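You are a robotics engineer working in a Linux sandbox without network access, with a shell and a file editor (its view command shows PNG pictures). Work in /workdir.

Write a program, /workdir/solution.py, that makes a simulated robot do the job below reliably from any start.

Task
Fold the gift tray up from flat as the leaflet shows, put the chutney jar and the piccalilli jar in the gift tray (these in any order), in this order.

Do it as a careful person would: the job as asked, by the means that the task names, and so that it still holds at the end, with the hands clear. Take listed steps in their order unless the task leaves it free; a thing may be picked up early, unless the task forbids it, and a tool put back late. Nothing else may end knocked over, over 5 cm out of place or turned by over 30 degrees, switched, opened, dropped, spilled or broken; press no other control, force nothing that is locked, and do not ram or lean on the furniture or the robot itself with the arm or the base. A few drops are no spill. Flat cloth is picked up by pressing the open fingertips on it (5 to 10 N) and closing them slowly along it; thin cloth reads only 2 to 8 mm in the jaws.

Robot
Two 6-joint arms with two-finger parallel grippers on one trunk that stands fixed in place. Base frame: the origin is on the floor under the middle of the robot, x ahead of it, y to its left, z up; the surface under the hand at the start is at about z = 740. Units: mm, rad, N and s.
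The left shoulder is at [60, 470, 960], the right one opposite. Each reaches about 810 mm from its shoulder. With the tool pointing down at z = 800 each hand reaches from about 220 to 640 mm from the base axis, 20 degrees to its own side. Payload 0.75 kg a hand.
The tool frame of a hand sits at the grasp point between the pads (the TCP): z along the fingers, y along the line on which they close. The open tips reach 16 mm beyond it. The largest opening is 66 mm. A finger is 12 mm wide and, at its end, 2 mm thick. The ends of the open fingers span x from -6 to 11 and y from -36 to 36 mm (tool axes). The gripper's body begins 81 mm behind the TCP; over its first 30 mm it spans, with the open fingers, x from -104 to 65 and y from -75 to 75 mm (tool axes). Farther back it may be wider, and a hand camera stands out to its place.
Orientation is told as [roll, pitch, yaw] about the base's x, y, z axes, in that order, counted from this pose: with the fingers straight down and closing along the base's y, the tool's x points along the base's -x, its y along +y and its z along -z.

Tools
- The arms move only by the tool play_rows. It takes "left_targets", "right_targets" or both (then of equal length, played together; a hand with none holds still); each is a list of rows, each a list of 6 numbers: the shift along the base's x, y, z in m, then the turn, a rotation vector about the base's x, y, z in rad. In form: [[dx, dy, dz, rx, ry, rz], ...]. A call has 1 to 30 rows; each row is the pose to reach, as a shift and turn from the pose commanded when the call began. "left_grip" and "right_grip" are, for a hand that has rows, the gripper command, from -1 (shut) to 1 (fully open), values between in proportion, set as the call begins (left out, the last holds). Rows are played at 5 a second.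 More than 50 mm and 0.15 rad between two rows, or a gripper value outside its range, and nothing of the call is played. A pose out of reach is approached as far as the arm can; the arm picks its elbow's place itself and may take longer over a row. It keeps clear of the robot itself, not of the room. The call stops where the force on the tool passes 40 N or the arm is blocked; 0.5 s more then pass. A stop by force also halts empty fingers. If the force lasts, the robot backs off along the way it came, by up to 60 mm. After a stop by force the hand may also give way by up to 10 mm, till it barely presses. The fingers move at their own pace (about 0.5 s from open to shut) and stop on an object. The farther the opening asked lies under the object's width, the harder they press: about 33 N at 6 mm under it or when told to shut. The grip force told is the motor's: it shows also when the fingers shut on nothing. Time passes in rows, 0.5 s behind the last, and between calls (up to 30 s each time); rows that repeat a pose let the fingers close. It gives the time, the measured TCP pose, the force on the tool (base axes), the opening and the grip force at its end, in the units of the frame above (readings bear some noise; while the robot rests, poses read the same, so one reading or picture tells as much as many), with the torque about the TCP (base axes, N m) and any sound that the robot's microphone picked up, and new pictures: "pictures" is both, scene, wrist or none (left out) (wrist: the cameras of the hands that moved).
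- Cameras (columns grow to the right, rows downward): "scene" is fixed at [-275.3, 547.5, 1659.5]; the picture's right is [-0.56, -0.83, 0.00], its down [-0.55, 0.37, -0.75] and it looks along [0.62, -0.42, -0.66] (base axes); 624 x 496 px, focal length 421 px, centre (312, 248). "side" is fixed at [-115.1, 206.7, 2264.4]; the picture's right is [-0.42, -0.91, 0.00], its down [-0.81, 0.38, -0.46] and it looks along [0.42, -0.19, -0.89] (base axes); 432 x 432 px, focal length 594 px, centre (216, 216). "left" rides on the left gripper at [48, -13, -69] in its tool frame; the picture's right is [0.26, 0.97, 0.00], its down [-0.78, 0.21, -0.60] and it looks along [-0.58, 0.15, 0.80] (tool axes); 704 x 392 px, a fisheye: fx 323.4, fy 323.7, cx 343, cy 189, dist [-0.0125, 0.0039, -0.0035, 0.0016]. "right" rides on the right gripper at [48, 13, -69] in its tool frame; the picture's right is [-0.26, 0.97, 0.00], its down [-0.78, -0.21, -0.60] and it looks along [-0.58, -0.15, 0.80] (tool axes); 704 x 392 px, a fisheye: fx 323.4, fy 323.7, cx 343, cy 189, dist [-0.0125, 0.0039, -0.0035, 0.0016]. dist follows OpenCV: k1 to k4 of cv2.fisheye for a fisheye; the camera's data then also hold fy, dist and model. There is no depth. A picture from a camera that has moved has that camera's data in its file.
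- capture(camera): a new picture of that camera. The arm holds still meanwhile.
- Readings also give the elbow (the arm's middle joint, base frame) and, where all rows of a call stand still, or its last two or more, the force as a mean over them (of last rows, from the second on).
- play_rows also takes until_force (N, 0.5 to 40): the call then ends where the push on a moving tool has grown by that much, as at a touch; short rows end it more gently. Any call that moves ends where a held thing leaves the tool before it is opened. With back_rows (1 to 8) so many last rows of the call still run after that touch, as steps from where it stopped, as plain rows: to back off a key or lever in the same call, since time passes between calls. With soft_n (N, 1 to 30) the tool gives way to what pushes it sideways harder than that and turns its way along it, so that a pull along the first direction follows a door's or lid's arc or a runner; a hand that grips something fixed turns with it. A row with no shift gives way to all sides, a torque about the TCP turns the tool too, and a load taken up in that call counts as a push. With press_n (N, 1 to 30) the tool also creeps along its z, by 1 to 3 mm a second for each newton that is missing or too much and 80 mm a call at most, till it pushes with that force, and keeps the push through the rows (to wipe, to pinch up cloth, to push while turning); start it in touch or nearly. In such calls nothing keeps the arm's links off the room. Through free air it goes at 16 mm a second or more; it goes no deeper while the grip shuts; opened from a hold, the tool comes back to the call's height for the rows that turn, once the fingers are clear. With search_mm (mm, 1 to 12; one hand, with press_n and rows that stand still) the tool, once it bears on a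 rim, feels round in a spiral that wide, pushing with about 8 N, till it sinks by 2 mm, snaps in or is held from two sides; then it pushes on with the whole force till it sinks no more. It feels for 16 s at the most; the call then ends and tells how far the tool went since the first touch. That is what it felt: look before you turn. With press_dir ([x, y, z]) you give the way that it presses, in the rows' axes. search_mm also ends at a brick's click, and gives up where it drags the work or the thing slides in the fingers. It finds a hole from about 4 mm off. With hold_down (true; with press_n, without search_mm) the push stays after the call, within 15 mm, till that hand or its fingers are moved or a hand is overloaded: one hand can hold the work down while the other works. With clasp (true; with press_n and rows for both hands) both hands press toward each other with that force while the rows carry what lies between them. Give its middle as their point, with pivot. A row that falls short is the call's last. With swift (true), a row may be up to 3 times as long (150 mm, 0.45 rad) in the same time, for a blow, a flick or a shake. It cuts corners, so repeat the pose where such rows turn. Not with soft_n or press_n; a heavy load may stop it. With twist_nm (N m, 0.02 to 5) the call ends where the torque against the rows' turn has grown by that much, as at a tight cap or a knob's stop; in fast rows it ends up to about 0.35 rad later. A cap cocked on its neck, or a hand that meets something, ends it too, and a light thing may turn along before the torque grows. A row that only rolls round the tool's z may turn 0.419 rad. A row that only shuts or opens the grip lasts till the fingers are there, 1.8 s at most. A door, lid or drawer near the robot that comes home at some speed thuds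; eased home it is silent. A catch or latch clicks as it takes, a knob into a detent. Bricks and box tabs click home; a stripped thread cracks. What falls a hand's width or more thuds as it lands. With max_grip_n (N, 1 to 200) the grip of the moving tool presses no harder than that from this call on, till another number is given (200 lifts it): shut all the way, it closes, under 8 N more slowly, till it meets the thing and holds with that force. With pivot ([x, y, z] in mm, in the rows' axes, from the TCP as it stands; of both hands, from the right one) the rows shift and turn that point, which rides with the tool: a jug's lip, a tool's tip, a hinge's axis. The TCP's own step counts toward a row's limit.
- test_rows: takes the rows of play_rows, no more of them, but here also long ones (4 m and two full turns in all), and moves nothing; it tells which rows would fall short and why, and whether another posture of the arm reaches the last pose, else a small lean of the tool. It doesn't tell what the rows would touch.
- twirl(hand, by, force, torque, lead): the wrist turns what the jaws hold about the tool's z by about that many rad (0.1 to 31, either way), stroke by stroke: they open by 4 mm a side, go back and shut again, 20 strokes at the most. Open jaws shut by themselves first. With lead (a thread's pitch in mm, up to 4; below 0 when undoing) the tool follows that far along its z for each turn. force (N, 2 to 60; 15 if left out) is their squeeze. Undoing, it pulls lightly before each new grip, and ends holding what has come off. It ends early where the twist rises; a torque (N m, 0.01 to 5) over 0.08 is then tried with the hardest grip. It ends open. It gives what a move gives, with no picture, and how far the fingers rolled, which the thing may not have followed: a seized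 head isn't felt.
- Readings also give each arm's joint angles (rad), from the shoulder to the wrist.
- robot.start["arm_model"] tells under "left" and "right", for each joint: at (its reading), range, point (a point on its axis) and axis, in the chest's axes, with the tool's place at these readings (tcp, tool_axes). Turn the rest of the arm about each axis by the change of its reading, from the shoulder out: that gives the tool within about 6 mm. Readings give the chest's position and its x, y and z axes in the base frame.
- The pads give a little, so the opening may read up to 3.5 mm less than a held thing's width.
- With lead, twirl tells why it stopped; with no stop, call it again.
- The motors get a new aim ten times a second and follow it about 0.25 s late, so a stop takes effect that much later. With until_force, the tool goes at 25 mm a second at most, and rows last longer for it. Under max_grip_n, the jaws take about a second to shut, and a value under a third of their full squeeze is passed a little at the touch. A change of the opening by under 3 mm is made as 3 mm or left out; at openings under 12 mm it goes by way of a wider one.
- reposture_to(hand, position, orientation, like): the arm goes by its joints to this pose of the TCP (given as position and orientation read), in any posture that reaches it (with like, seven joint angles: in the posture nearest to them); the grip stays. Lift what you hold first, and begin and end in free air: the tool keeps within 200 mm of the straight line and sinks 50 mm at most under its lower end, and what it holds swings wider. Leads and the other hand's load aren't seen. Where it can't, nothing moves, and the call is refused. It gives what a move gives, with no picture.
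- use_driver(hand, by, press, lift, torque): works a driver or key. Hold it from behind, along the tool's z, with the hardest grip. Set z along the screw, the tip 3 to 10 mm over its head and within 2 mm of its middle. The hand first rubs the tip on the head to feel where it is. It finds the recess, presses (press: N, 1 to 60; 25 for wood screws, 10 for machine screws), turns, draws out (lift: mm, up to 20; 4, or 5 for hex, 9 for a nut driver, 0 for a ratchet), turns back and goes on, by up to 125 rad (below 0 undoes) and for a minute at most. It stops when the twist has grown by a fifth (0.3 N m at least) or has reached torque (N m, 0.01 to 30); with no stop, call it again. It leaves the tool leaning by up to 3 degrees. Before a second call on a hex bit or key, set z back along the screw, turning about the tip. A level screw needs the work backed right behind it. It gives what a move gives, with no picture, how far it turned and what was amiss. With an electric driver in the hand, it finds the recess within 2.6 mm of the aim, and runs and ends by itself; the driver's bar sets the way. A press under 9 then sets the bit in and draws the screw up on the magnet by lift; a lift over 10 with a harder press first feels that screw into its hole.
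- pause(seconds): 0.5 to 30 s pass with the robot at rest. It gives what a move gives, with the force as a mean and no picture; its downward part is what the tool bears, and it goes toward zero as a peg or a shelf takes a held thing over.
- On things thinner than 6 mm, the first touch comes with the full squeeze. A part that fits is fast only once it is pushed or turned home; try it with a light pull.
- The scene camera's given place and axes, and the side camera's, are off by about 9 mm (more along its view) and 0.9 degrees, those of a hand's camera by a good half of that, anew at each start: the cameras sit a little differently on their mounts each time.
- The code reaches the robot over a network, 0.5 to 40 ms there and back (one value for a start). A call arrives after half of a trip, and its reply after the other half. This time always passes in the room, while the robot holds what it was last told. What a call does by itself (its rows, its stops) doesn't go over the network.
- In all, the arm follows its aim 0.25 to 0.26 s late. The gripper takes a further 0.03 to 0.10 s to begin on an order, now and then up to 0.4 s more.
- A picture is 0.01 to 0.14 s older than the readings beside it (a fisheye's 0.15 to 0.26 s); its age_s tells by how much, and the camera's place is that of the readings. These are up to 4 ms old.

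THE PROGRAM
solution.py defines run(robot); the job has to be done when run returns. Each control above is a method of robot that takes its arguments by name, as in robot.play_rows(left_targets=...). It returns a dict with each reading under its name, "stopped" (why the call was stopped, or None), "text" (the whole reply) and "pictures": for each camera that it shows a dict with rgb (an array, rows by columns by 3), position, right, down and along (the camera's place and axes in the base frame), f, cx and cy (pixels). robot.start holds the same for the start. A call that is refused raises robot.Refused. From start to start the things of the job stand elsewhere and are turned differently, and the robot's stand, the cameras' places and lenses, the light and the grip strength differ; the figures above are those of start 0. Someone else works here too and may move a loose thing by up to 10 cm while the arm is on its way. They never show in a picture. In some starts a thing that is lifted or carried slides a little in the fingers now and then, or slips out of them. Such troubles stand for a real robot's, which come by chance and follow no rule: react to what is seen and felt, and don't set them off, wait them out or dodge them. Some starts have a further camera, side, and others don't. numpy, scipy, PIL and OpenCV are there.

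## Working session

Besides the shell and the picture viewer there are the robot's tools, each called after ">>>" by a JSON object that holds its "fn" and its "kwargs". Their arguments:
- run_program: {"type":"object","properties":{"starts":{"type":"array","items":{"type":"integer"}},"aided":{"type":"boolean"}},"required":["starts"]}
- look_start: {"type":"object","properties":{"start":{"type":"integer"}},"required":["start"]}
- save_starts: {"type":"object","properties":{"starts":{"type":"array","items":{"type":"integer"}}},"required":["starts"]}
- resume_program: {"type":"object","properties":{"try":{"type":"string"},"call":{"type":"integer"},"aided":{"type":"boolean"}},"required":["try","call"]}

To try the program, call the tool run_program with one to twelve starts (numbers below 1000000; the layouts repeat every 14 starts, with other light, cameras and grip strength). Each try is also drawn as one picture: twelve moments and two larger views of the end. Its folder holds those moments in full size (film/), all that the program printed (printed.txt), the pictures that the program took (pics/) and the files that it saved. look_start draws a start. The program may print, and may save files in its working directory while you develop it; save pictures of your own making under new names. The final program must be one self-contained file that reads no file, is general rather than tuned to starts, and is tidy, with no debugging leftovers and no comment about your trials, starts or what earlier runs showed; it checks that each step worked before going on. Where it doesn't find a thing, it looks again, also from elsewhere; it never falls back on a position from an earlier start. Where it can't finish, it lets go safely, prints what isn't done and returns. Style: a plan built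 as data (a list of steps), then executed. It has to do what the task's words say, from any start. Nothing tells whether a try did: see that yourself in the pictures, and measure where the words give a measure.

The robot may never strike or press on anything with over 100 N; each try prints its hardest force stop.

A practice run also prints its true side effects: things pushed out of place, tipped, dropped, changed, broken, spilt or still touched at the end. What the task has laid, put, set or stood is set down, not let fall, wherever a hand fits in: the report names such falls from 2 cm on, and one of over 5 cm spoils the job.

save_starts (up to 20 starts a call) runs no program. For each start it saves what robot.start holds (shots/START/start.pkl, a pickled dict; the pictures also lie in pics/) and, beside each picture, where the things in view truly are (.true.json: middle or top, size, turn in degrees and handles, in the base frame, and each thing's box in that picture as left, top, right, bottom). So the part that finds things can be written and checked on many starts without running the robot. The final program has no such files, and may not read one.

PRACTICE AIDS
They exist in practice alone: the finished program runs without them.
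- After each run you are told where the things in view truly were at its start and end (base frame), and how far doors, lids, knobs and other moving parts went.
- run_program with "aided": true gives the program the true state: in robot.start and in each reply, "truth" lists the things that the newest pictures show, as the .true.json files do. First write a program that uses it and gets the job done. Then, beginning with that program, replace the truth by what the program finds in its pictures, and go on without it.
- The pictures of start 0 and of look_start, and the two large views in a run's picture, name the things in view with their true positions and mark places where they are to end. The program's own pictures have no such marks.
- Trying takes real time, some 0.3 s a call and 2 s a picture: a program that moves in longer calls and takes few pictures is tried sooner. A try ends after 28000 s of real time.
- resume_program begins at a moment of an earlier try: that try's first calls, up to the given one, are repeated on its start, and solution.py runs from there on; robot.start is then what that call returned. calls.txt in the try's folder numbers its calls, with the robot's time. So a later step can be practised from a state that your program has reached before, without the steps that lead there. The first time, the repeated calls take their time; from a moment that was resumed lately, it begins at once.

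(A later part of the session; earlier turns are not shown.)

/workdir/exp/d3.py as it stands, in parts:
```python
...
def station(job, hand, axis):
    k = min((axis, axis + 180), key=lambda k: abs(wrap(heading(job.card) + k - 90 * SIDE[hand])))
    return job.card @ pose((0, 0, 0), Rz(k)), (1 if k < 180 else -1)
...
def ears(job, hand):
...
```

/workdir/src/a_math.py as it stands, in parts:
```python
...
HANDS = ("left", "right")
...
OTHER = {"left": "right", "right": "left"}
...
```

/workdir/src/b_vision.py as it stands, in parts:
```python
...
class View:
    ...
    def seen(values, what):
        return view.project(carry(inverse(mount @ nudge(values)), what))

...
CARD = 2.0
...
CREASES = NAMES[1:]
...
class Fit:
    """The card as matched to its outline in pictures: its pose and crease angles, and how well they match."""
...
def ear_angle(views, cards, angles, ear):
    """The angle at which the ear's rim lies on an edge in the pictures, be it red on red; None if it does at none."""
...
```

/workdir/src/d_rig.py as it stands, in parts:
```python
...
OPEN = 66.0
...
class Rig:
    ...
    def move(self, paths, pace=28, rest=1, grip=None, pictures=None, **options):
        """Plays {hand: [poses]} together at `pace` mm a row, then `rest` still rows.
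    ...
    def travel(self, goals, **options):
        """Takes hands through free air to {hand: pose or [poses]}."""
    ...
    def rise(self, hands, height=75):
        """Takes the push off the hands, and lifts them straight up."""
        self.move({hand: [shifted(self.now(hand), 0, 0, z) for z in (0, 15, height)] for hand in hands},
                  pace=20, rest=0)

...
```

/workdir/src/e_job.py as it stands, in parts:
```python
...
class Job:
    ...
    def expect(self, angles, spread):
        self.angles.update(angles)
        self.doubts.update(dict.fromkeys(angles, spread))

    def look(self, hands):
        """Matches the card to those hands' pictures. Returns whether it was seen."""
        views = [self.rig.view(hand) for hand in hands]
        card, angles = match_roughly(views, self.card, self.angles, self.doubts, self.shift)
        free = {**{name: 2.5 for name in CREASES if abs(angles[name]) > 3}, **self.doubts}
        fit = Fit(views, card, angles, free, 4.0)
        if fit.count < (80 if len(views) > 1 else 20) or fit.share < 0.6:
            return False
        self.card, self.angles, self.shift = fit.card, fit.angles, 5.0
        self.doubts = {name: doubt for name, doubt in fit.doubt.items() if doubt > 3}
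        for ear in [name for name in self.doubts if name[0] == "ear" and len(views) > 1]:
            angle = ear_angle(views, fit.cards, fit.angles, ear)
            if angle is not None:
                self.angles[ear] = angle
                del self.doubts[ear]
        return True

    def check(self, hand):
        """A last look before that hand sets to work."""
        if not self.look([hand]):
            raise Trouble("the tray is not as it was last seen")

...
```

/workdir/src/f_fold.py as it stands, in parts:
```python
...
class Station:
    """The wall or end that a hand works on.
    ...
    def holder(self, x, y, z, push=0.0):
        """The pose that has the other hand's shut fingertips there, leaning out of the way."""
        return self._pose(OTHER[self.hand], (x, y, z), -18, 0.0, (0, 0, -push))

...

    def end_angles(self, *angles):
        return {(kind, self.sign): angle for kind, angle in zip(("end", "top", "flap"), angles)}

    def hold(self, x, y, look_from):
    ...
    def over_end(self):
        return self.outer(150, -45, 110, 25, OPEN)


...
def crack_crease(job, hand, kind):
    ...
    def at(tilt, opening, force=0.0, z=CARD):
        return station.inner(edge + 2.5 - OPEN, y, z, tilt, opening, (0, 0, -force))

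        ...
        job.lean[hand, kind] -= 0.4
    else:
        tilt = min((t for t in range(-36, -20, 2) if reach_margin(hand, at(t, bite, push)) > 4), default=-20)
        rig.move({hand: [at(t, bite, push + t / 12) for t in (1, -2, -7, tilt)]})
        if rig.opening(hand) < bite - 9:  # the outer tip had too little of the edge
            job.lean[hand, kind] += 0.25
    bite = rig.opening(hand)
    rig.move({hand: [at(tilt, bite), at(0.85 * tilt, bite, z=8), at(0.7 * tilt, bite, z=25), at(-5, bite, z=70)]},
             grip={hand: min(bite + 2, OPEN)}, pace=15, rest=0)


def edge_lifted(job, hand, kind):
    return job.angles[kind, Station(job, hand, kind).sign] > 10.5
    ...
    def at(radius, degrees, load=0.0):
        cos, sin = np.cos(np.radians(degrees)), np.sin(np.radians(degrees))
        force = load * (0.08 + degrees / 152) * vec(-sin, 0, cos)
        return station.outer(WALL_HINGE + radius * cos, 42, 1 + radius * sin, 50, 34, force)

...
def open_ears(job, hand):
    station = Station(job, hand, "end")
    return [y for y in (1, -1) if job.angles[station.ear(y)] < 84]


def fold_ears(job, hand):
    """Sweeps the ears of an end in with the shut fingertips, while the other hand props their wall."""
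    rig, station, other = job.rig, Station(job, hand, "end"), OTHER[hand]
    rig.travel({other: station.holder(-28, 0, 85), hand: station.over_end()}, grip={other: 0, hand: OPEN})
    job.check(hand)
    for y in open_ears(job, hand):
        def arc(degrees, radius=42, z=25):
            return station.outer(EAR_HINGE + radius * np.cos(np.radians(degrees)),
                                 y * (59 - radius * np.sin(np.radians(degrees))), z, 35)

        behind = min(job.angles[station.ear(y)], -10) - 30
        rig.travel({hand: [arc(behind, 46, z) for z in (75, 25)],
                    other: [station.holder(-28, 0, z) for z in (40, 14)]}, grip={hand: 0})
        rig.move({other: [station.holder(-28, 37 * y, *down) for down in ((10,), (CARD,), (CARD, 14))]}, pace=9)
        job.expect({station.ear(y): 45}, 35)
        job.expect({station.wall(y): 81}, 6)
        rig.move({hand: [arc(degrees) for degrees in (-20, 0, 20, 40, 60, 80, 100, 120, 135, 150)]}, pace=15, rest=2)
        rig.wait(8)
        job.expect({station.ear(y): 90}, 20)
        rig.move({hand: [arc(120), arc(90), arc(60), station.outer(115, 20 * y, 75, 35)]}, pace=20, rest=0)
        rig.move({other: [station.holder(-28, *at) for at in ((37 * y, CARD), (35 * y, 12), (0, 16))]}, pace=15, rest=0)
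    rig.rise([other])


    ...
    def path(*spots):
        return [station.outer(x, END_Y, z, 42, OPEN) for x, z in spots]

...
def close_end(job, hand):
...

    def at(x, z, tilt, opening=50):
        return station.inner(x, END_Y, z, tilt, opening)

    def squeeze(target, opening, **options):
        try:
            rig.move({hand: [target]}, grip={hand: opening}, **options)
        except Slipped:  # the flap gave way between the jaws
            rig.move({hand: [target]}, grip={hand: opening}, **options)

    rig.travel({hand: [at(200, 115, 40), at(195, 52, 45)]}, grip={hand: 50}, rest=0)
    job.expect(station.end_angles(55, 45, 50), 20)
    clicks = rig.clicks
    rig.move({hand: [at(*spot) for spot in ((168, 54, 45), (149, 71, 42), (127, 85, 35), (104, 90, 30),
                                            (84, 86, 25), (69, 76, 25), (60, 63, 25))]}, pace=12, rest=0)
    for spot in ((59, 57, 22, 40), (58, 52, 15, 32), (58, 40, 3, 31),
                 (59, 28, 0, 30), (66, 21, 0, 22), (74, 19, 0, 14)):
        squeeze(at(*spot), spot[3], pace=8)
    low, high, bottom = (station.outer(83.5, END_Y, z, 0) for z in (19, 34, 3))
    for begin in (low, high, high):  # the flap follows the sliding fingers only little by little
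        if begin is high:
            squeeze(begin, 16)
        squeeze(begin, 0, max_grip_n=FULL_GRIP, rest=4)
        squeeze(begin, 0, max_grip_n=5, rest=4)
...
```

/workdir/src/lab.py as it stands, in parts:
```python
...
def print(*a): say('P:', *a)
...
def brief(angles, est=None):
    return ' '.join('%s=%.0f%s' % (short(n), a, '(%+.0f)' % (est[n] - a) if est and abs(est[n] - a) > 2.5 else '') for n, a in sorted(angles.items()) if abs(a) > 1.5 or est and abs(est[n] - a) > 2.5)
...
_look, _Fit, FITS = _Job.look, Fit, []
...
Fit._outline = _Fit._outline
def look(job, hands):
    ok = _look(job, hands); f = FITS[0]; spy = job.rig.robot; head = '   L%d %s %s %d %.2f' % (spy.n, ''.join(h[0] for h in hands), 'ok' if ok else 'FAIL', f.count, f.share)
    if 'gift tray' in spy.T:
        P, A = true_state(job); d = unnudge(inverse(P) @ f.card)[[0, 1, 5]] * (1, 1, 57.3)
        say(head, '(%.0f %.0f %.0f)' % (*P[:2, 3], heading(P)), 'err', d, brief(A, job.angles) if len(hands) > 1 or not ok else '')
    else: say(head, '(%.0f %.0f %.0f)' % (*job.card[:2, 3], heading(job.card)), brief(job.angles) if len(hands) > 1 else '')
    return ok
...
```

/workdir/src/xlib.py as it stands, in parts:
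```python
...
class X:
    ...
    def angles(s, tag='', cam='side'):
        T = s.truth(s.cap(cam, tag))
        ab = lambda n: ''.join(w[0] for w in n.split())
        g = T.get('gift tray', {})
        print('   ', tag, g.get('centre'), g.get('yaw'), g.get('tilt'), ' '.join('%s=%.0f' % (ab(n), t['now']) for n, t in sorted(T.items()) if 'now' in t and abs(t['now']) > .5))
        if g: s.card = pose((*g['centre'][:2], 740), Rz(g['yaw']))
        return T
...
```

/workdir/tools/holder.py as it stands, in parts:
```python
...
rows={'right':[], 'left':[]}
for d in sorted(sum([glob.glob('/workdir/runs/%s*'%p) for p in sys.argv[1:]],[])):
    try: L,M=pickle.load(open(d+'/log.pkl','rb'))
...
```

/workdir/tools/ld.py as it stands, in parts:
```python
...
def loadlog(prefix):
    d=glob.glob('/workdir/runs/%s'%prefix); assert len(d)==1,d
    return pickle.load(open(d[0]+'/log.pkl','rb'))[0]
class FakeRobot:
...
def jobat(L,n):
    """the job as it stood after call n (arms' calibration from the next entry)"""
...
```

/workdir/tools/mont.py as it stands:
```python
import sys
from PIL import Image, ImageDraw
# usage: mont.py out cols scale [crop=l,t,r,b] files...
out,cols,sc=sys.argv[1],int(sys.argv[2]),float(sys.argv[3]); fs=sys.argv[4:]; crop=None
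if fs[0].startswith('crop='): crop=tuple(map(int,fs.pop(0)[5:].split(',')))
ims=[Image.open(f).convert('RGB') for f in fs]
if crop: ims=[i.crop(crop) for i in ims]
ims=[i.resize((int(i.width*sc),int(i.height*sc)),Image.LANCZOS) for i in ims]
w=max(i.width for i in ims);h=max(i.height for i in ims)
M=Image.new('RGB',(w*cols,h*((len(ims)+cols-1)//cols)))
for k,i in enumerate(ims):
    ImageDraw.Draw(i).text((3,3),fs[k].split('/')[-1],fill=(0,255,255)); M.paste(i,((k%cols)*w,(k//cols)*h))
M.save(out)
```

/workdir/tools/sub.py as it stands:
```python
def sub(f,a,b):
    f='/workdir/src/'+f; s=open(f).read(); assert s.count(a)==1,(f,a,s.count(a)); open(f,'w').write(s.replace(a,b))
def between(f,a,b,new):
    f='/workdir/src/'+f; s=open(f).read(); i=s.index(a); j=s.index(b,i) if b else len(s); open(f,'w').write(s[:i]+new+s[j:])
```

```bash
cd /workdir; cat runs/044_start120/out.txt
```

```text
{'stopped': None, 'left_position': [358.3, 30.6, 760.1], 'left_contact_force': [2.3, -6.8, 18.9], 'left_gripper_width': 0.0, 'left_grasp_force': 25.1, 'right_position': [414.0, -81.9, 780.2], 'right_contact_force': [-5.0, -5.9, 3.3], 'right_gripper_width': 29.1, 'right_grasp_force': 0.6, 'chest position': [-0.1, -0.1, 960.1]}
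W- 88.4 W+ 89.1 e-- 89.9 e-+ 89.8 e+- 93.6 e++ 92.6 E- 88.6 E+ 27.3 T- 94.6 T+ 1.3 F- 47.3 F+ 17.6 {'name': 'gift tray', 'centre': [382.0, -3.0, 741.0], 'size': [171.0, 112.0, 2.0], 'yaw': 89.0, 'tilt': 0, 'foot_top_z': [740.0, 742.0]}
.
```

>>> {"fn": "resume_program", "kwargs": {"try": "043_start120", "call": 171, "aided": true}}

```text
start 120: the program ran to its end; ended at 441 s after 3 calls; force stops 0; side effects: gifttray is still touched; gifttray left inner is still touched; picture: runs/045_start120/film.png
truly, at the start (base frame, mm): gift tray middle [422.0, -53.0, 741.0], turned -137.0 degrees; chutney jar middle [514.0, 411.0, 762.0], turned -145.0 degrees; gift tray inside top [425.0, -56.0, 742.0], turned -137.0 degrees; piccalilli jar middle [378.0, -318.0, 762.0], turned 91.0 degrees; gift tray right back ear middle [397.0, -185.0, 741.0], turned to -0.0 degrees (shut 90.0, open 0.0); gift tray right outer wall middle [340.0, -129.0, 741.0], turned to 0.0 degrees (shut 90.0, open 0.0); gift tray right wall top middle [319.0, -148.0, 741.0], turned to -0.0 degrees (shut 90.0, open 0.0); gift tray right inner wall middle [299.0, -167.0, 741.0], turned to -0.0 degrees (shut 90.0, open 0.0); gift tray back wall middle [478.0, -113.0, 741.0], turned to -0.0 degrees (shut 90.0, open 0.0); gift tray right front ear middle [288.0, -67.0, 741.0], turned to -0.0 degrees (shut 90.0, open 0.0); gift tray front wall middle [366.0, 7.0, 741.0], turned to -0.0 degrees (shut 90.0, open 0.0); gift tray left front ear middle [446.0, 79.0, 741.0], turned to -0.0 degrees (shut 90.0, open 0.0); gift tray left back ear middle [556.0, -39.0, 741.0], turned to 0.0 degrees (shut 90.0, open 0.0); gift tray left outer wall middle [504.0, 23.0, 741.0],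 turned to 0.0 degrees (shut 90.0, open 0.0); gift tray left wall top middle [525.0, 42.0, 741.0], turned to -0.0 degrees (shut 90.0, open 0.0); gift tray left inner wall middle [545.0, 61.0, 741.0], turned to -0.0 degrees (shut 90.0, open 0.0)
truly, at the end (base frame, mm): gift tray middle [382.0, -2.0, 741.0], turned 89.0 degrees; chutney jar middle [514.0, 411.0, 762.0], turned -145.0 degrees; gift tray inside top [378.0, -2.0, 742.0], turned 89.0 degrees; piccalilli jar middle [426.0, -424.0, 762.0], turned 91.0 degrees; gift tray left inner wall middle [381.0, -75.0, 768.0], turned to 57.9 degrees (shut 90.0, open 0.0); gift tray left outer wall middle [380.0, -88.0, 767.0], turned to 89.6 degrees (shut 90.0, open 0.0); gift tray left wall top middle [380.0, -86.0, 793.0], turned to 101.7 degrees (shut 90.0, open 0.0); gift tray back wall middle [325.0, -2.0, 767.0], turned to 89.1 degrees (shut 90.0, open 0.0); gift tray right back ear middle [351.0, 80.0, 766.0], turned to 92.5 degrees (shut 90.0, open 0.0); gift tray left back ear middle [349.0, -86.0, 766.0], turned to 89.5 degrees (shut 90.0, open 0.0); gift tray right front ear middle [415.0, 79.0, 766.0], turned to 93.6 degrees (shut 90.0, open 0.0); gift tray right outer wall middle [383.0, 107.0, 753.0], turned to 26.9 degrees (shut 90.0, open 0.0); gift tray front wall middle [438.0, -3.0, 767.0], turned to 88.4 degrees (shut 90.0, open 0.0); gift tray right wall top middle [384.0, 132.0, 766.0], turned to 1.3 degrees (shut 90.0, open 0.0); gift tray right inner wall middle [384.0, 152.0, 785.0], turned to 17.6 degrees (shut 90.0, open 0.0); leaflet middle [782.0, 105.0, 873.0], turned -90.0 degrees
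truly, parts that move: gift tray right back ear turns from 90 (shut) to 0 (open) degrees: -0 at the start, -0 to 92.6 on the way, 92.5 at the end; gift tray right outer wall turns from 90 (shut) to 0 (open) degrees: 0 at the start, 0 to 27.3 on the way, 26.9 at the end; gift tray right wall top turns from 90 (shut) to 0 (open) degrees: -0 at the start, -0 to 1.3 on the way, 1.3 at the end; gift tray right inner wall turns from 90 (shut) to 0 (open) degrees: -0 at the start, -0 to 17.6 on the way, 17.6 at the end; gift tray back wall turns from 90 (shut) to 0 (open) degrees: -0 at the start, -0 to 89.1 on the way, 89.1 at the end; gift tray right front ear turns from 90 (shut) to 0 (open) degrees: -0 at the start, -0 to 93.6 on the way, 93.6 at the end; gift tray front wall turns from 90 (shut) to 0 (open) degrees: -0 at the start, -0 to 88.4 on the way, 88.4 at the end; gift tray left front ear turns from 90 (shut) to 0 (open) degrees: -0 at the start, -0 to -0 on the way, -0 at the end
.
```

```bash
cd /workdir; cat runs/045_start120/out.txt; ls runs/045_start120/pics runs/045_start120/film; cat tools/raw.py; python3 tools/raw.py 038_start106 164 176
```

```text
{'stopped': None, 'left_position': [358.3, 31.1, 760.1], 'left_contact_force': [1.9, -5.9, 20.0], 'left_gripper_width': 0.0, 'left_grasp_force': 25.1, 'right_position': [415.3, -86.5, 772.9], 'right_contact_force': [1.6, 1.6, 4.4], 'right_gripper_width': 21.9, 'right_grasp_force': 0.8, 'chest position': [-0.1, -0.1, 960.1]}
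W- 88.4 W+ 89.1 e-+ 89.5 e+- 93.6 e++ 92.5 E- 89.6 E+ 26.9 T- 101.7 T+ 1.3 F- 57.9 F+ 17.6 {'name': 'gift tray', 'centre': [382.0, -2.0, 741.0], 'size': [171.0, 112.0, 2.0], 'yaw': 89.0, 'tilt': 0, 'foot_top_z': [740.0, 742.0]}
.
runs/045_start120/film:
00_438s.png
01_438s.png
02_438s.png
03_440s.png
04_440s.png
05_440s.png
06_440s.png
07_440s.png
08_440s.png
09_441s.png
10_441s.png
11_441s.png

runs/045_start120/pics:
210_scene.json
210_scene.png
211_left.json
211_left.png
212_right.json
212_right.png
# usage: raw.py RUN from to : fingertip middle (true frame estimate) and readings
import sys; exec(open('/workdir/tools/ld.py').read())
L=loadlog(sys.argv[1]); a,b=int(sys.argv[2]),int(sys.argv[3])
for e in L:
    if not a<=e['n']<=b or e['name']!='play_rows': continue
    job=jobat(L,e['n']); r=e['r']
    for h in HANDS:
        if h+'_targets' in e['kw']:
            P=job.rig.now(h); print(e['n'],h[0],'rows',len(e['kw'][h+'_targets']),'t%.0f'%r['time'],'tip',carry(P,vec(-3,0,-16)).round(0),'aim',carry(job.rig.aim(h),vec(-3,0,-16)).round(0),'yaw %.0f'%heading(P),'w %.1f G %.0f'%(job.rig.opening(h),r[h+'_grasp_force']),'F',np.round(r[h+'_contact_force']),(r['stopped'] or '')[:40],r.get('heard') or '')
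165 r rows 9 t435 tip [ 412. -218.  776.] aim [ 413. -218.  774.] yaw 1 w 49.9 G 0 F [ 0. -1.  2.]  
166 r rows 18 t440 tip [412. -89. 792.] aim [411. -88. 792.] yaw 1 w 50.1 G 0 F [-4. -4.  3.]  
167 r rows 2 t440 tip [411. -83. 788.] aim [411. -83. 790.] yaw 1 w 40.0 G 0 F [-5. -4.  3.]  
168 r rows 2 t441 tip [412. -79. 786.] aim [411. -79. 788.] yaw 1 w 32.1 G 0 F [-5. -6.  2.]  
169 r rows 3 t443 tip [411. -79. 778.] aim [411. -79. 779.] yaw 1 w 32.2 G 0 F [-5. -6.  3.]  
170 r rows 3 t444 tip [410. -78. 767.] aim [411. -80. 768.] yaw 1 w 29.2 G 0 F [-5. -6.  2.]  
171 r rows 2 t445 tip [411. -82. 760.] aim [411. -83. 761.] yaw 1 w 22.6 G 0 F [-1. -1.  2.]  
172 r rows 2 t447 tip [410. -84. 757.] aim [411. -87. 759.] yaw 1 w 15.1 G 6 F [5. 7. 0.]  
173 r rows 5 t448 tip [410. -87. 758.] aim [411. -89. 759.] yaw 1 w 5.4 G 23 F [ 5.  5. -0.]  
174 r rows 5 t450 tip [410. -87. 758.] aim [411. -89. 759.] yaw 1 w 6.0 G 7 F [ 2.  3. -1.]  
175 r rows 5 t451 tip [410. -87. 749.] aim [411. -89. 747.] yaw 1 w 6.5 G 5 F [-2. -1.  7.]  click, click
176 r rows 3 t453 tip [410. -91. 744.] aim [411. -89. 747.] yaw 1 w 12.6 G 0 F [0. 0. 3.]  
```

```bash
cd /workdir; ls runs/043_start122/pics | grep png | tail -48 | head -28| tr '\n' ' '; grep -n "def ear_angle" -A42 src/b_vision.py
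```

```text
129_left.png 137_left.png 137_right.png 145_left.png 145_right.png 148_right.png 153_left.png 153_right.png 156_left.png 161_left.png 161_right.png 163_right.png 180_left.png 180_right.png 182_left.png 198_left.png 198_right.png 200_left.png 202_left.png 202_right.png 204_left.png 206_left.png 206_right.png 211_left.png 219_left.png 219_right.png 224_right.png 230_left.png 363:def ear_angle(views, cards, angles, ear):
364-    """The angle at which the ear's rim lies on an edge in the pictures, be it red on red; None if it does at none."""
365-    chosen = (EDGE_PANEL == NAMES.index(ear)) & (EDGE_NORMAL @ vec(ear[1], ear[2], 0) > 0.5)
366-    panels, points = EDGE_PANEL[chosen], EDGE_POINT[chosen]
367-    along = np.cross(EDGE_NORMAL[chosen], (0, 0, 1))
368-    panels, points, along = (np.concatenate(three) for three in zip(*[(panels, points + step * along, along)
369-                                                                     for step in (-1.8, 0, 1.8)]))
370-    choices, worth = np.arange(-24, 130, 1.5), []
371-    for angle in choices:
372-        total = 0.0
373-        for view, card in zip(views, cards):
374-            poses = panels_seen(view, card, {**angles, ear: angle})
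375-            placed = on_panels(poses, panels, points)
376-            pixels = view.project(placed)
377-            normals = unit(view.project(on_panels(poses, panels, points + along)) - pixels)[:, ::-1] * (1, -1)
378-            reach = np.linalg.norm(placed, axis=1)
379-            clear = ray_hits(poses, unit(placed)).min(1) > reach - 3
380-            across = normals * (1.2 + view.focal[0] * CARD / 2 / reach)[:, None]
381-            before, on, after = (np.stack([view.sample(view.tone[..., channel], pixels + step * across)
382-                                           for channel in (0, 1)], 1) for step in (-1, 0, 1))
383-            contrast = np.linalg.norm(before - on, axis=1) + np.linalg.norm(after - on, axis=1)
384-            clear &= view.sample(view.usable, pixels, 0) > 0
385-            total += (clear * (np.minimum(contrast, 1.0) - 0.3)).sum()
386-        worth.append(total / len(points))
387-    worth = np.convolve(worth, (0.25, 0.5, 0.25), "same")
388-    return choices[np.argmax(worth)] if worth.max() > 0.3 else None
389-
390-
391-def on_table(x, y, degrees):
392-    return pose((x, y, TABLE), about_z(degrees))
393-
394-
395-def search_blank(views):
396-    """Where the flat blank best matches the red seen on the table: its pose and the match (0 to 1)."""
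397-    cell, corner = 5.0, vec(-100, -600)
398-    grid = np.stack(np.meshgrid(np.arange(220), np.arange(240)), -1) * cell + corner
399-    grid = np.concatenate([grid, np.full_like(grid[..., :1], TABLE)], -1)
400-    votes = np.zeros(grid.shape[:2], np.float32)
401-    for view in views:
402-        placed = carry(inverse(view.pose), grid)
403-        pixels = view.project(placed)
404-        known = (view.sample(view.usable, pixels, 0) > 0) & (view.sample(view.red, pixels) > 70)
405-        known &= placed[..., 2] > 0.3 * np.linalg.norm(placed, axis=-1)
```

```bash
cd /workdir; P=runs/043_start122/pics; python3 tools/mont.py /tmp/m.png 3 1.0 crop=150,0,704,330 $P/198_left.png $P/200_left.png $P/202_left.png $P/204_left.png $P/206_left.png $P/206_right.png;  sed -n 140,175p runs/043_start122/calls.txt | awk '{printf "%s:%s%s ", $1,$2,($4=="play_rows"?"":"("$4")")}'; sed -n 175,195p runs/043_start122/calls.txt | awk '{printf "%s:%s%s ", $1,$2,($4=="play_rows"?"":"("$4")")}'
```

```text
140:354.2 141:362.7(pause) 142:365.1 143:366.9 144:368.4 145:371.7 146:375.4 147:375.4(capture) 148:378.1 149:380.8 150:383.9 151:392.5(pause) 152:394.8 153:396.5 154:398.9 155:401.4 156:404.5 157:413.0(pause) 158:415.5 159:417.2 160:418.8 161:422.1 162:426.1 163:426.1(capture) 164:427.9 165:430.9 166:434.6 167:434.6(capture) 168:436.4 169:439.4 170:443.1 171:444.2 172:446.3 173:446.4(capture) 174:449.2 175:450.7 175:450.7 176:451.8 177:454.4 178:455.9 179:457.0 180:458.8 181:462.1 182:465.8 183:467.0 184:469.1 185:469.1(capture) 186:471.2 187:473.1 188:476.6 189:479.2 190:480.9 191:484.4 192:488.1 193:489.3 194:491.4 195:491.4(capture) 
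```

View /tmp/m.png

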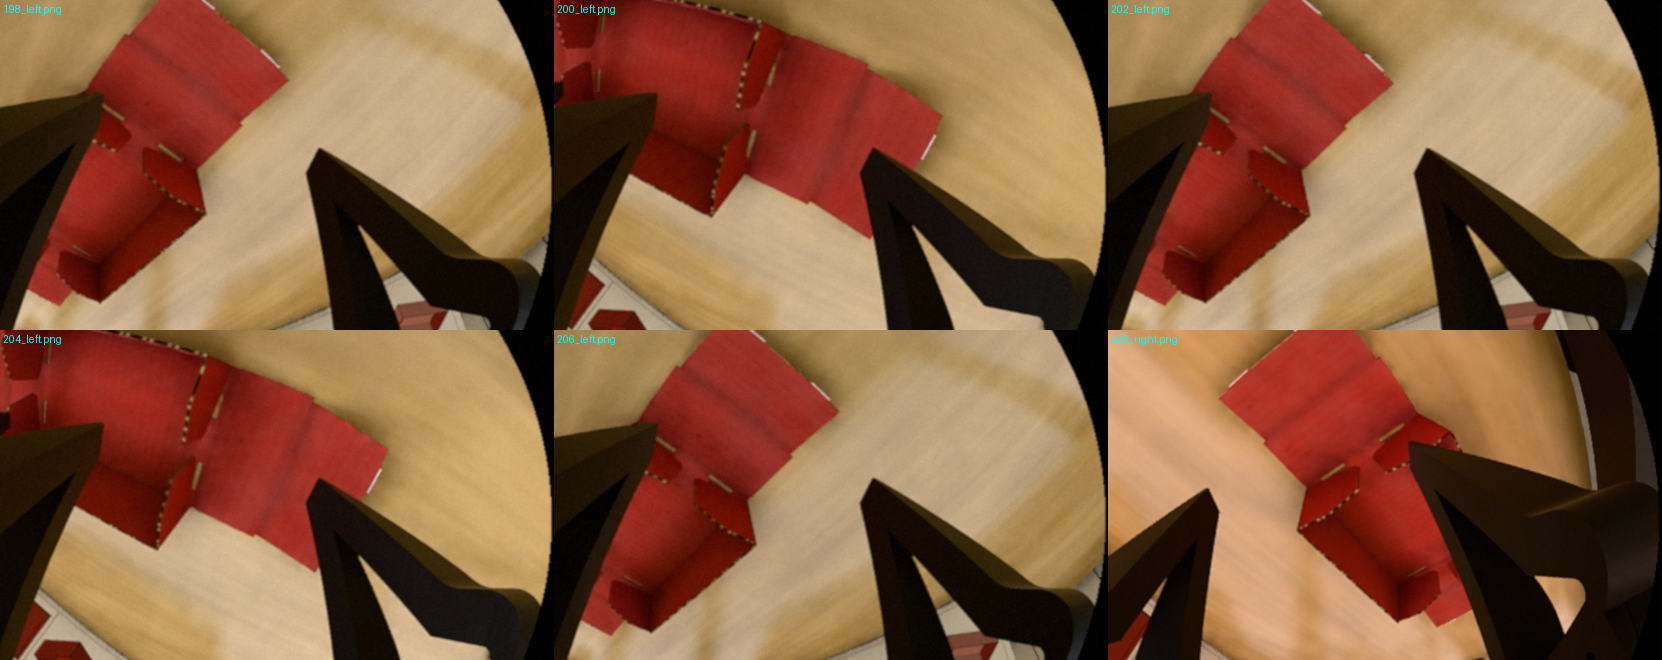

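```bash
cd /workdir; grep -n "def match_roughly" -A48 src/b_vision.py; cat > tools/eartest.py <<'E'
import sys; exec(open('/workdir/tools/ld.py').read())
from multiprocessing import Pool
SHORT = {'left front ear': 'e--', 'left back ear': 'e-+', 'right front ear': 'e+-', 'right back ear': 'e++'}
def one(d):
    try: L,M=pickle.load(open(d+'/log.pkl','rb'))
    except Exception: return []
    m={t:n for t,n,_ in M}; out=[]
    if '18' not in m: return []
    for i,e in enumerate(L):
        if m['13']<e['n']<=m['18'] and e['name']=='capture' and e['kw']['camera'] in HANDS:
            h=e['kw']['camera']; job=jobat(L,e['n']); a=pickle.loads(L[i+1]['state'])[0]
            T={t['name'].replace('gift tray ',''):t for t in e['r']['truth']}
            view=job.rig.view(h); st=Station(job,h,'end')
            free={n:2.5 for n in CREASES if abs(job.angles[n])>3}
            fit=Fit([view],job.card,job.angles,free,4.0)
            for y in (1,-1):
                ear=st.ear(y); name=[n for n,k in SHORT.items() if tuple({'+':job.flip,'-':-job.flip}[c] for c in k[1:])==ear[1:]][0]
                r=ear_angle([view],fit.cards,fit.angles,ear)
                out.append((d[-11:],e['n'],h,y,T[name]['now'] if name in T else None,r,round(job.angles[ear]),round(job.doubts.get(ear,0))))
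    return out
if __name__=='__main__':
    R=sum(Pool(8).map(one,sorted(sum([glob.glob('/workdir/runs/%s*'%p) for p in sys.argv[1:]],[]))),[])
    pickle.dump(R,open('/tmp/ears.pkl','wb'))
    for folded in (0,1):
        for y in (1,-1):
            S=[r for r in R if r[4] is not None and (r[4]>45)==folded and r[3]==y]
            err=np.array([r[5]-r[4] for r in S if r[5] is not None]); pe=np.array([r[6]-r[4] for r in S])
            print('folded',folded,'y',y,'n',len(S),'None',len(S)-len(err),'err',np.percentile(err,[0,5,50,95,100]) if len(err) else '','| job err',np.percentile(pe,[0,5,50,95,100]),'doubted',sum(r[7]>0 for r in S),'true',np.percentile([r[4] for r in S],[0,50,100]))
E
nproc; OMP_NUM_THREADS=1 timeout 560 python3 tools/eartest.py 034 035 036 038
```

```text
275:def match_roughly(views, card, angles, free, shift):
276-    """Slides and bends the card, by a search of drawn guesses, till it covers the red best.
277-
278-    free is {crease: spread in degrees}; shift is the spread of its place in mm.
279-    """
280-    prior = vec(0, 0, 0, *[angles[name] for name in free])
281-    spread = vec(shift, shift, shift / 2, *free.values())
282-
283-    def state(guess):
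284-        values = prior + spread * guess
285-        return moved(card, *values[:3]), {**angles, **dict(zip(free, values[3:]))}
286-
287-    draw = np.random.default_rng(0)
288-    middle, cloud = np.zeros(len(prior)), np.eye(len(prior))
289-    for _ in range(16):
290-        guesses = draw.multivariate_normal(middle, cloud, 30 + int(shift))
291-        worth = [overlap(views, *state(guess)) - 6 * guess @ guess for guess in guesses]
292-        best = guesses[np.argsort(worth)[-8:]]
293-        cloud = 0.5 * cloud + 0.5 * (best - middle).T @ (best - middle) / len(best)
294-        middle = best.mean(0)
295-    return state(middle)
296-
297-
298-class Fit:
299-    """The card as matched to its outline in pictures: its pose and crease angles, and how well they match."""
300-
301-    def __init__(self, views, card, angles, free, shift, play=(1, 1, 0.8, 0.3, 0.3, 0.3), reaches=(16, 10, 6, 4, 2.5)):
302-        """play is how far each picture may be off by itself: 3 in mm, 3 in degrees (the card's axes)."""
303-        self.views, self.first, self.given, self.free = views, card, dict(angles), list(free)
304-        prior = np.concatenate([np.zeros(3), [angles[name] for name in free], np.zeros(6 * len(views))])
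305-        spread = np.concatenate([(shift, shift, shift / 2), list(free.values()),
306-                                 np.tile([*play[:3], *np.radians(play[3:])], len(views))])
307-        values, covariance = prior.copy(), np.diag(spread ** 2)
308-        for reach in reaches:
309-            sought, kept, edges = [], [], []
310-            for view, poses in zip(views, self._poses(values)):
311-                panels, points, pixels, normals = self._outline(view, poses, reach)
312-                found, good = find_steps(view, view.pale, pixels, normals, reach, view.card_to_ground)
313-                sought.append(panels)
314-                kept.append((panels[good], points[good]))
315-                edges.append(np.hstack([found, normals])[good])
316-            edges = np.concatenate(edges)
317-            values, miss, covariance = fit_edges(
318-                lambda v: np.concatenate([view.project(on_panels(poses, *these))
319-                                          for view, poses, these in zip(views, self._poses(v), kept)]),
320-                values, prior, spread, edges[:, :2], edges[:, 2:], max(0.4, reach / 5))
321-        self.card, self.angles, self.cards = self._state(values)
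322-        self.count = int((np.abs(miss) < 1.2).sum())
323-        self.share = self.count / max(sum(map(len, sought)), 1)
2
folded 0 y 1 n 56 None 0 err [-2.9 -2.5 -0.6  0.8  1.1] | job err [-1.7 -1.4 -0.9 -0.2  0.2] doubted 0 true [-23.2 -12.9  -6.7]
folded 0 y -1 n 57 None 0 err [-0.6  0.   1.   3.  11.7] | job err [-1.1 -0.9 -0.2  0.3  1. ] doubted 0 true [-23.9 -11.7  -3.9]
folded 1 y 1 n 86 None 0 err [-1.4 -0.4  0.5  1.3  1.6] | job err [-3.2 -1.8  0.4  1.4  1.7] doubted 0 true [85.4 93.6 96.2]
folded 1 y -1 n 85 None 1 err [-96.3 -95.4  -0.4   1.3   2. ] | job err [-91.3  -7.5   0.4  18.5  28.1] doubted 49 true [90.5 93.9 99.1]
```

```bash
cd /workdir; python3 - <<'E'
import pickle
R=pickle.load(open('/tmp/ears.pkl','rb'))
for r in R:
    if r[4] is not None and (r[5] is None or abs(r[5]-r[4])>4 or r[6]<r[4]-6): print(r)
E
grep -c "fold in the ears" runs/03[4-8]*/out.txt runs/037*/printed.txt runs/043*/printed.txt | grep -v ":[02]$"; sed -n 324,362p src/b_vision.py
```

```text
('034_start48', 144, 'left', -1, 93.6, np.float64(94.5), 86, 20)
('034_start48', 166, 'left', -1, 93.5, np.float64(-1.5), 93, 0)
('034_start51', 126, 'left', -1, -11.7, np.float64(0.0), -12, 0)
('034_start51', 144, 'left', -1, 93.6, np.float64(0.0), 94, 0)
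('034_start53', 143, 'left', -1, 93.9, np.float64(-1.5), 94, 0)
('034_start53', 165, 'left', -1, 93.9, np.float64(-1.5), 95, 0)
('035_start42', 122, 'right', -1, 93.5, np.float64(93.0), 83, 20)
('035_start42', 144, 'left', -1, 92.4, np.float64(0.0), 93, 0)
('035_start58', 181, 'left', -1, 95.3, np.float64(0.0), 91, 18)
('035_start64', 127, 'left', -1, 93.9, np.float64(-1.5), 93, 0)
('035_start69', 142, 'left', -1, 96.3, np.float64(0.0), 96, 0)
('035_start74', 156, 'left', -1, 94.4, np.float64(-1.5), 89, 20)
('036_start75', 151, 'left', -1, 93.3, np.float64(0.0), 100, 17)
('036_start75', 173, 'left', -1, 93.3, np.float64(93.0), 2, 0)
('036_start79', 161, 'left', -1, 94.9, np.float64(93.0), 88, 17)
('036_start81', 156, 'left', -1, 92.4, np.float64(0.0), 88, 18)
('036_start82', 149, 'left', -1, 95.5, np.float64(0.0), 96, 0)
('036_start85', 147, 'left', -1, 94.6, np.float64(0.0), 100, 17)
('036_start87', 160, 'right', -1, 94.2, None, 92, 0)
('38_start106', 132, 'left', -1, 94.0, np.float64(93.0), 86, 20)
('38_start106', 154, 'left', -1, 94.0, np.float64(91.5), 78, 19)
('38_start111', 152, 'left', -1, 96.2, np.float64(0.0), 94, 20)
runs/034_start42/out.txt:1
runs/035_start42/out.txt:3
runs/035_start61/out.txt:3
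runs/035_start66/out.txt:1
runs/035_start71/out.txt:1
runs/036_start76/out.txt:1
runs/043_start116/printed.txt:3
runs/043_start122/printed.txt:4
        self.covariance = covariance[-6:, -6:]
        self.doubt = dict(zip(self.free, np.sqrt(np.diag(covariance)[3:])))

    def _state(self, values):
        card = moved(self.first, *values[:3])
        plays = values[3 + len(self.free):].reshape(-1, 6)
        return card, {**self.given, **dict(zip(self.free, values[3:]))}, [card @ nudge(play) for play in plays]

    def _poses(self, values):
        _, angles, cards = self._state(values)
        panels = np.array(list(panel_poses(angles).values()))
        return [inverse(view.pose) @ card @ panels for view, card in zip(self.views, cards)]

    @staticmethod
    def _outline(view, poses, reach):
        """The edge points that should show against the ground, with their pixels and normals."""
        panels = EDGE_PANEL
        middle = on_panels(poses, panels, EDGE_POINT)
        facing = -np.sign((poses[panels, :3, 2] * middle).sum(1))
        points = EDGE_POINT + facing[:, None] * vec(0, 0, 0.45 * CARD)
        placed = on_panels(poses, panels, points)
        pixels = view.project(placed)
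        along = view.project(on_panels(poses, panels, points + np.cross(EDGE_NORMAL, (0, 0, 1)))) - pixels
        outward = view.project(on_panels(poses, panels, points + EDGE_NORMAL)) - pixels
        normals = unit(along)[:, ::-1] * (1, -1)
        width = (outward * normals).sum(1)
        normals *= np.sign(width)[:, None]
        beyond = ray_hits(poses, view.rays(view.project(middle) + 2.5 * normals))
        beyond[EDGE_IN_SLOT, 0] = np.inf
        within = ray_hits(poses, view.rays(view.project(middle) - 2.0 * normals))
        keep = np.isinf(beyond).all(1) & np.isfinite(within).any(1) & (placed[:, 2] > 10)
        keep &= ~EDGE_IN_SLOT | ((np.abs(width) > 0.9) & (reach <= 6))
        for shift in (-4, 4):
            probe = pixels + shift * normals
            keep &= view.sample(view.usable, probe, 0) > 0
            keep &= view.sample(view.red, probe) > (75 if shift > 0 else 30)
        return panels[keep], points[keep], pixels[keep], normals[keep]
```

```bash
cd /workdir; python3 - <<'E'
s=open('tools/eartest.py').read()
s=s.replace("SHORT =","""import inspect
src=open('/workdir/src/b_vision.py').read(); src=src[src.index('def ear_angle'):src.index('def on_table')]
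exec(src[:src.index('    return choices')].replace('def ear_angle','def ear_worth')+'    return choices, worth')
SHORT =""",1).replace("r=ear_angle([view]","r=ear_worth([view]")
s=s[:s.index("    for folded in")].replace('/tmp/ears.pkl','/tmp/worth.pkl')
open('tools/earworth.py','w').write(s)
E
OMP_NUM_THREADS=1 timeout 560 python3 tools/earworth.py 034 035 036 038; python3 - <<'E'
import pickle,numpy as np
np.set_printoptions(precision=2,suppress=True)
R=pickle.load(open('/tmp/worth.pkl','rb'))
for folded in (0,1):
  for h in ('left','right'):
    for y in (1,-1):
        S=[r for r in R if r[4] is not None and (r[4]>45)==folded and r[3]==y and r[2]==h]
        true=[r[5][1][np.abs(r[5][0]-r[4])<4].max() for r in S]
        false=[r[5][1][np.abs(r[5][0]-r[4])>14].max() for r in S]
        f2=[r[5][1][(np.abs(r[5][0]-r[4])>14)&(r[5][0]>12)].max() for r in S]
        print(folded,h,y,len(S),'true',np.percentile(true,[0,5,50,100]),'false',np.percentile(false,[50,95,100]),'false >12deg',np.percentile(f2,[50,95,100]))
E
```

```text
0 left 1 28 true [0.7 0.7 0.7 0.7] false [0.24 0.28 0.3 ] false >12deg [0.07 0.13 0.14]
0 left -1 29 true [0.35 0.37 0.45 0.66] false [0.16 0.25 0.4 ] false >12deg [-0.12 -0.07 -0.07]
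0 right 1 28 true [0.7 0.7 0.7 0.7] false [0.12 0.18 0.21] false >12deg [-0.01  0.06  0.09]
0 right -1 28 true [0.49 0.51 0.57 0.64] false [-0.07 -0.01  0.07] false >12deg [-0.14 -0.12 -0.11]
1 left 1 57 true [0.39 0.44 0.52 0.66] false [0.29 0.35 0.37] false >12deg [0.29 0.35 0.37]
1 left -1 56 true [0.32 0.33 0.39 0.51] false [0.2  0.49 0.53] false >12deg [-0.07  0.01  0.03]
1 right 1 29 true [0.46 0.46 0.54 0.63] false [0.19 0.22 0.31] false >12deg [0.19 0.22 0.31]
1 right -1 29 true [0.3  0.32 0.36 0.47] false [-0.03  0.14  0.32] false >12deg [-0.06 -0.02 -0.01]
```

```bash
cd /workdir; python3 - <<'E'
import sys; sys.path.insert(0,'tools')
from sub import *
sub('b_vision.py', '''    return choices[np.argmax(worth)] if worth.max() > 0.3 else None
''', '''    best = np.argmax(worth - np.abs(choices - angles[ear]) / 330)  # other edges can look like the rim
    return choices[best] if worth[best] > 0.1 + 0.1 * len(views) else None
''')
sub('e_job.py', '''    def look(self, hands):
        """Matches the card to those hands' pictures. Returns whether it was seen."""''',
'''    def look(self, hands, ears=()):
        """Matches the card to those hands' pictures. Returns whether it was seen.

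        An ear that is folded in has no part in the outline. The given ones are sought by their rims,
        and with two pictures so are those in doubt.
        """''')
sub('e_job.py', '''        for ear in [name for name in self.doubts if name[0] == "ear" and len(views) > 1]:
''', '''        for ear in ears or [name for name in self.doubts if name[0] == "ear" and len(views) > 1]:
''')
sub('e_job.py', "                del self.doubts[ear]\n", "                self.doubts.pop(ear, None)\n")
sub('e_job.py', '''    def check(self, hand):
        """A last look before that hand sets to work."""
        if not self.look([hand]):''', '''    def check(self, hand, ears=()):
        """A close look with the hand that is at work."""
        if not self.look([hand], ears):''')
sub('f_fold.py', '''    rig.travel({other: station.holder(-28, 0, 85), hand: station.over_end()}, grip={other: 0, hand: OPEN})
    job.check(hand)
    for y in open_ears(job, hand):
''', '''
    def look_at_ears():
        rig.travel({other: station.holder(-28, 0, 85), hand: station.over_end()}, grip={other: 0, hand: OPEN})
        job.check(hand, [station.ear(y) for y in (1, -1)])

    look_at_ears()
    for y in open_ears(job, hand):
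''')
sub('f_fold.py', '''pace=15, rest=0)
    rig.rise([other])
''', '''pace=15, rest=0)
    rig.rise([other])
    look_at_ears()
''')
between('f_fold.py', "    def squeeze(target, opening, **options):", "    for spot in ((59, 57, 22, 40)", '''    def squeeze(target, opening, **options):
        for _ in range(2):
            with suppress(Trouble):  # the flap can give way between the jaws, or jolt the floor with its tabs
                return rig.move({hand: [target]}, grip={hand: opening}, **options)
            rig.move({OTHER[hand]: [station.holder(-28, -25, CARD, 8)]}, pace=6)
        rig.move({hand: [target]}, grip={hand: opening}, **options)

    if sum(job.angles[crease] for crease in station.end_creases()) < 120:
        opening, way = 50, ((200, 115, 40), (195, 52, 45), (168, 54, 45), (149, 71, 42), (127, 85, 35),
                            (104, 90, 30), (84, 86, 25), (69, 76, 25), (60, 63, 25))
    else:  # it was rolled before and has sprung back: the outer finger first pushes it upright
        opening, way = 44, ((120, 115, 45), (105, 78, 45), (80, 74, 45), (59, 70, 42))
    way = [at(*spot, opening) for spot in way]
    rig.travel({hand: way[:2]}, grip={hand: opening}, rest=0)
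    job.expect(station.end_angles(55, 45, 50), 20)
    clicks = rig.clicks
    rig.move({hand: way[2:]}, pace=12, rest=0)
''')
sub('f_fold.py', '''    def end_angles(self, *angles):
        return {(kind, self.sign): angle for kind, angle in zip(("end", "top", "flap"), angles)}
''', '''    def end_creases(self):
        return [(kind, self.sign) for kind in ("end", "top", "flap")]

    def end_angles(self, *angles):
        return dict(zip(self.end_creases(), angles))
''')
sub('f_fold.py', "    def at(x, z, tilt, opening=50):\n", "    def at(x, z, tilt, opening):\n")
sub('lab.py', "def look(job, hands):\n    ok = _look(job, hands)", "def look(job, hands, ears=()):\n    ok = _look(job, hands, ears)")
sub('lab.py', "brief(A, job.angles) if len(hands) > 1 or not ok else ''", "brief(A, job.angles) if len(hands) > 1 or not ok or ears else ''")
E
tools/mk.sh; timeout 550 python3 tools/dry.py 2>&1 | grep -c "holds both"; grep -n "look" tools/dry.py | head
```

```text
built
0
35:def _look(job,hands):
39:_Job.look=_look
```

```bash
cd /workdir; sed -i 's/^def _look(job,hands):/def _look(job,hands,ears=()):/' tools/dry.py; timeout 550 python3 tools/dry.py 2>&1 | grep -c "holds both"; sed -n '/^def close_end/,$p' src/f_fold.py
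```

```text
14
def close_end(job, hand):
    """Rolls the end over the ears, squeezes it flat and slides its tabs down into their slots.

    The inner finger takes the flap up, over and down; the outer one backs the end's outside.
    """
    rig, station = job.rig, Station(job, hand, "end")
    station.hold(-28, -25, station.over_end())

    def at(x, z, tilt, opening):
        return station.inner(x, END_Y, z, tilt, opening)

    def squeeze(target, opening, **options):
        for _ in range(2):
            with suppress(Trouble):  # the flap can give way between the jaws, or jolt the floor with its tabs
                return rig.move({hand: [target]}, grip={hand: opening}, **options)
            rig.move({OTHER[hand]: [station.holder(-28, -25, CARD, 8)]}, pace=6)
        rig.move({hand: [target]}, grip={hand: opening}, **options)

    if sum(job.angles[crease] for crease in station.end_creases()) < 120:
        opening, way = 50, ((200, 115, 40), (195, 52, 45), (168, 54, 45), (149, 71, 42), (127, 85, 35),
                            (104, 90, 30), (84, 86, 25), (69, 76, 25), (60, 63, 25))
    else:  # it was rolled before and has sprung back: the outer finger first pushes it upright
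        opening, way = 44, ((120, 115, 45), (105, 78, 45), (80, 74, 45), (59, 70, 42))
    way = [at(*spot, opening) for spot in way]
    rig.travel({hand: way[:2]}, grip={hand: opening}, rest=0)
    job.expect(station.end_angles(55, 45, 50), 20)
    clicks = rig.clicks
    rig.move({hand: way[2:]}, pace=12, rest=0)
    for spot in ((59, 57, 22, 40), (58, 52, 15, 32), (58, 40, 3, 31),
                 (59, 28, 0, 30), (66, 21, 0, 22), (74, 19, 0, 14)):
        squeeze(at(*spot), spot[3], pace=8)
    low, high, bottom = (station.outer(83.5, END_Y, z, 0) for z in (19, 34, 3))
    for begin in (low, high, high):  # the flap follows the sliding fingers only little by little
        if begin is high:
            squeeze(begin, 16)
        squeeze(begin, 0, max_grip_n=FULL_GRIP, rest=4)
        squeeze(begin, 0, max_grip_n=5, rest=4)
        squeeze(bottom, 0, pace=4, rest=2)
        squeeze(bottom, 16, max_grip_n=FULL_GRIP, rest=2)
        if rig.clicks - clicks + job.tabs_home[station.sign] >= 2:
            break
    job.tabs_home[station.sign] += rig.clicks - clicks
    if job.tabs_home[station.sign]:
        job.expect(station.end_angles(90, 89, 91), 3)
    rig.grip(hand, 22, rest=1)
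    rig.rise(HANDS, 90)


def end_closed(job, hand):
    sign = Station(job, hand, "end").sign
    return job.tabs_home[sign] > 0 and job.angles["end", sign] > 82
```

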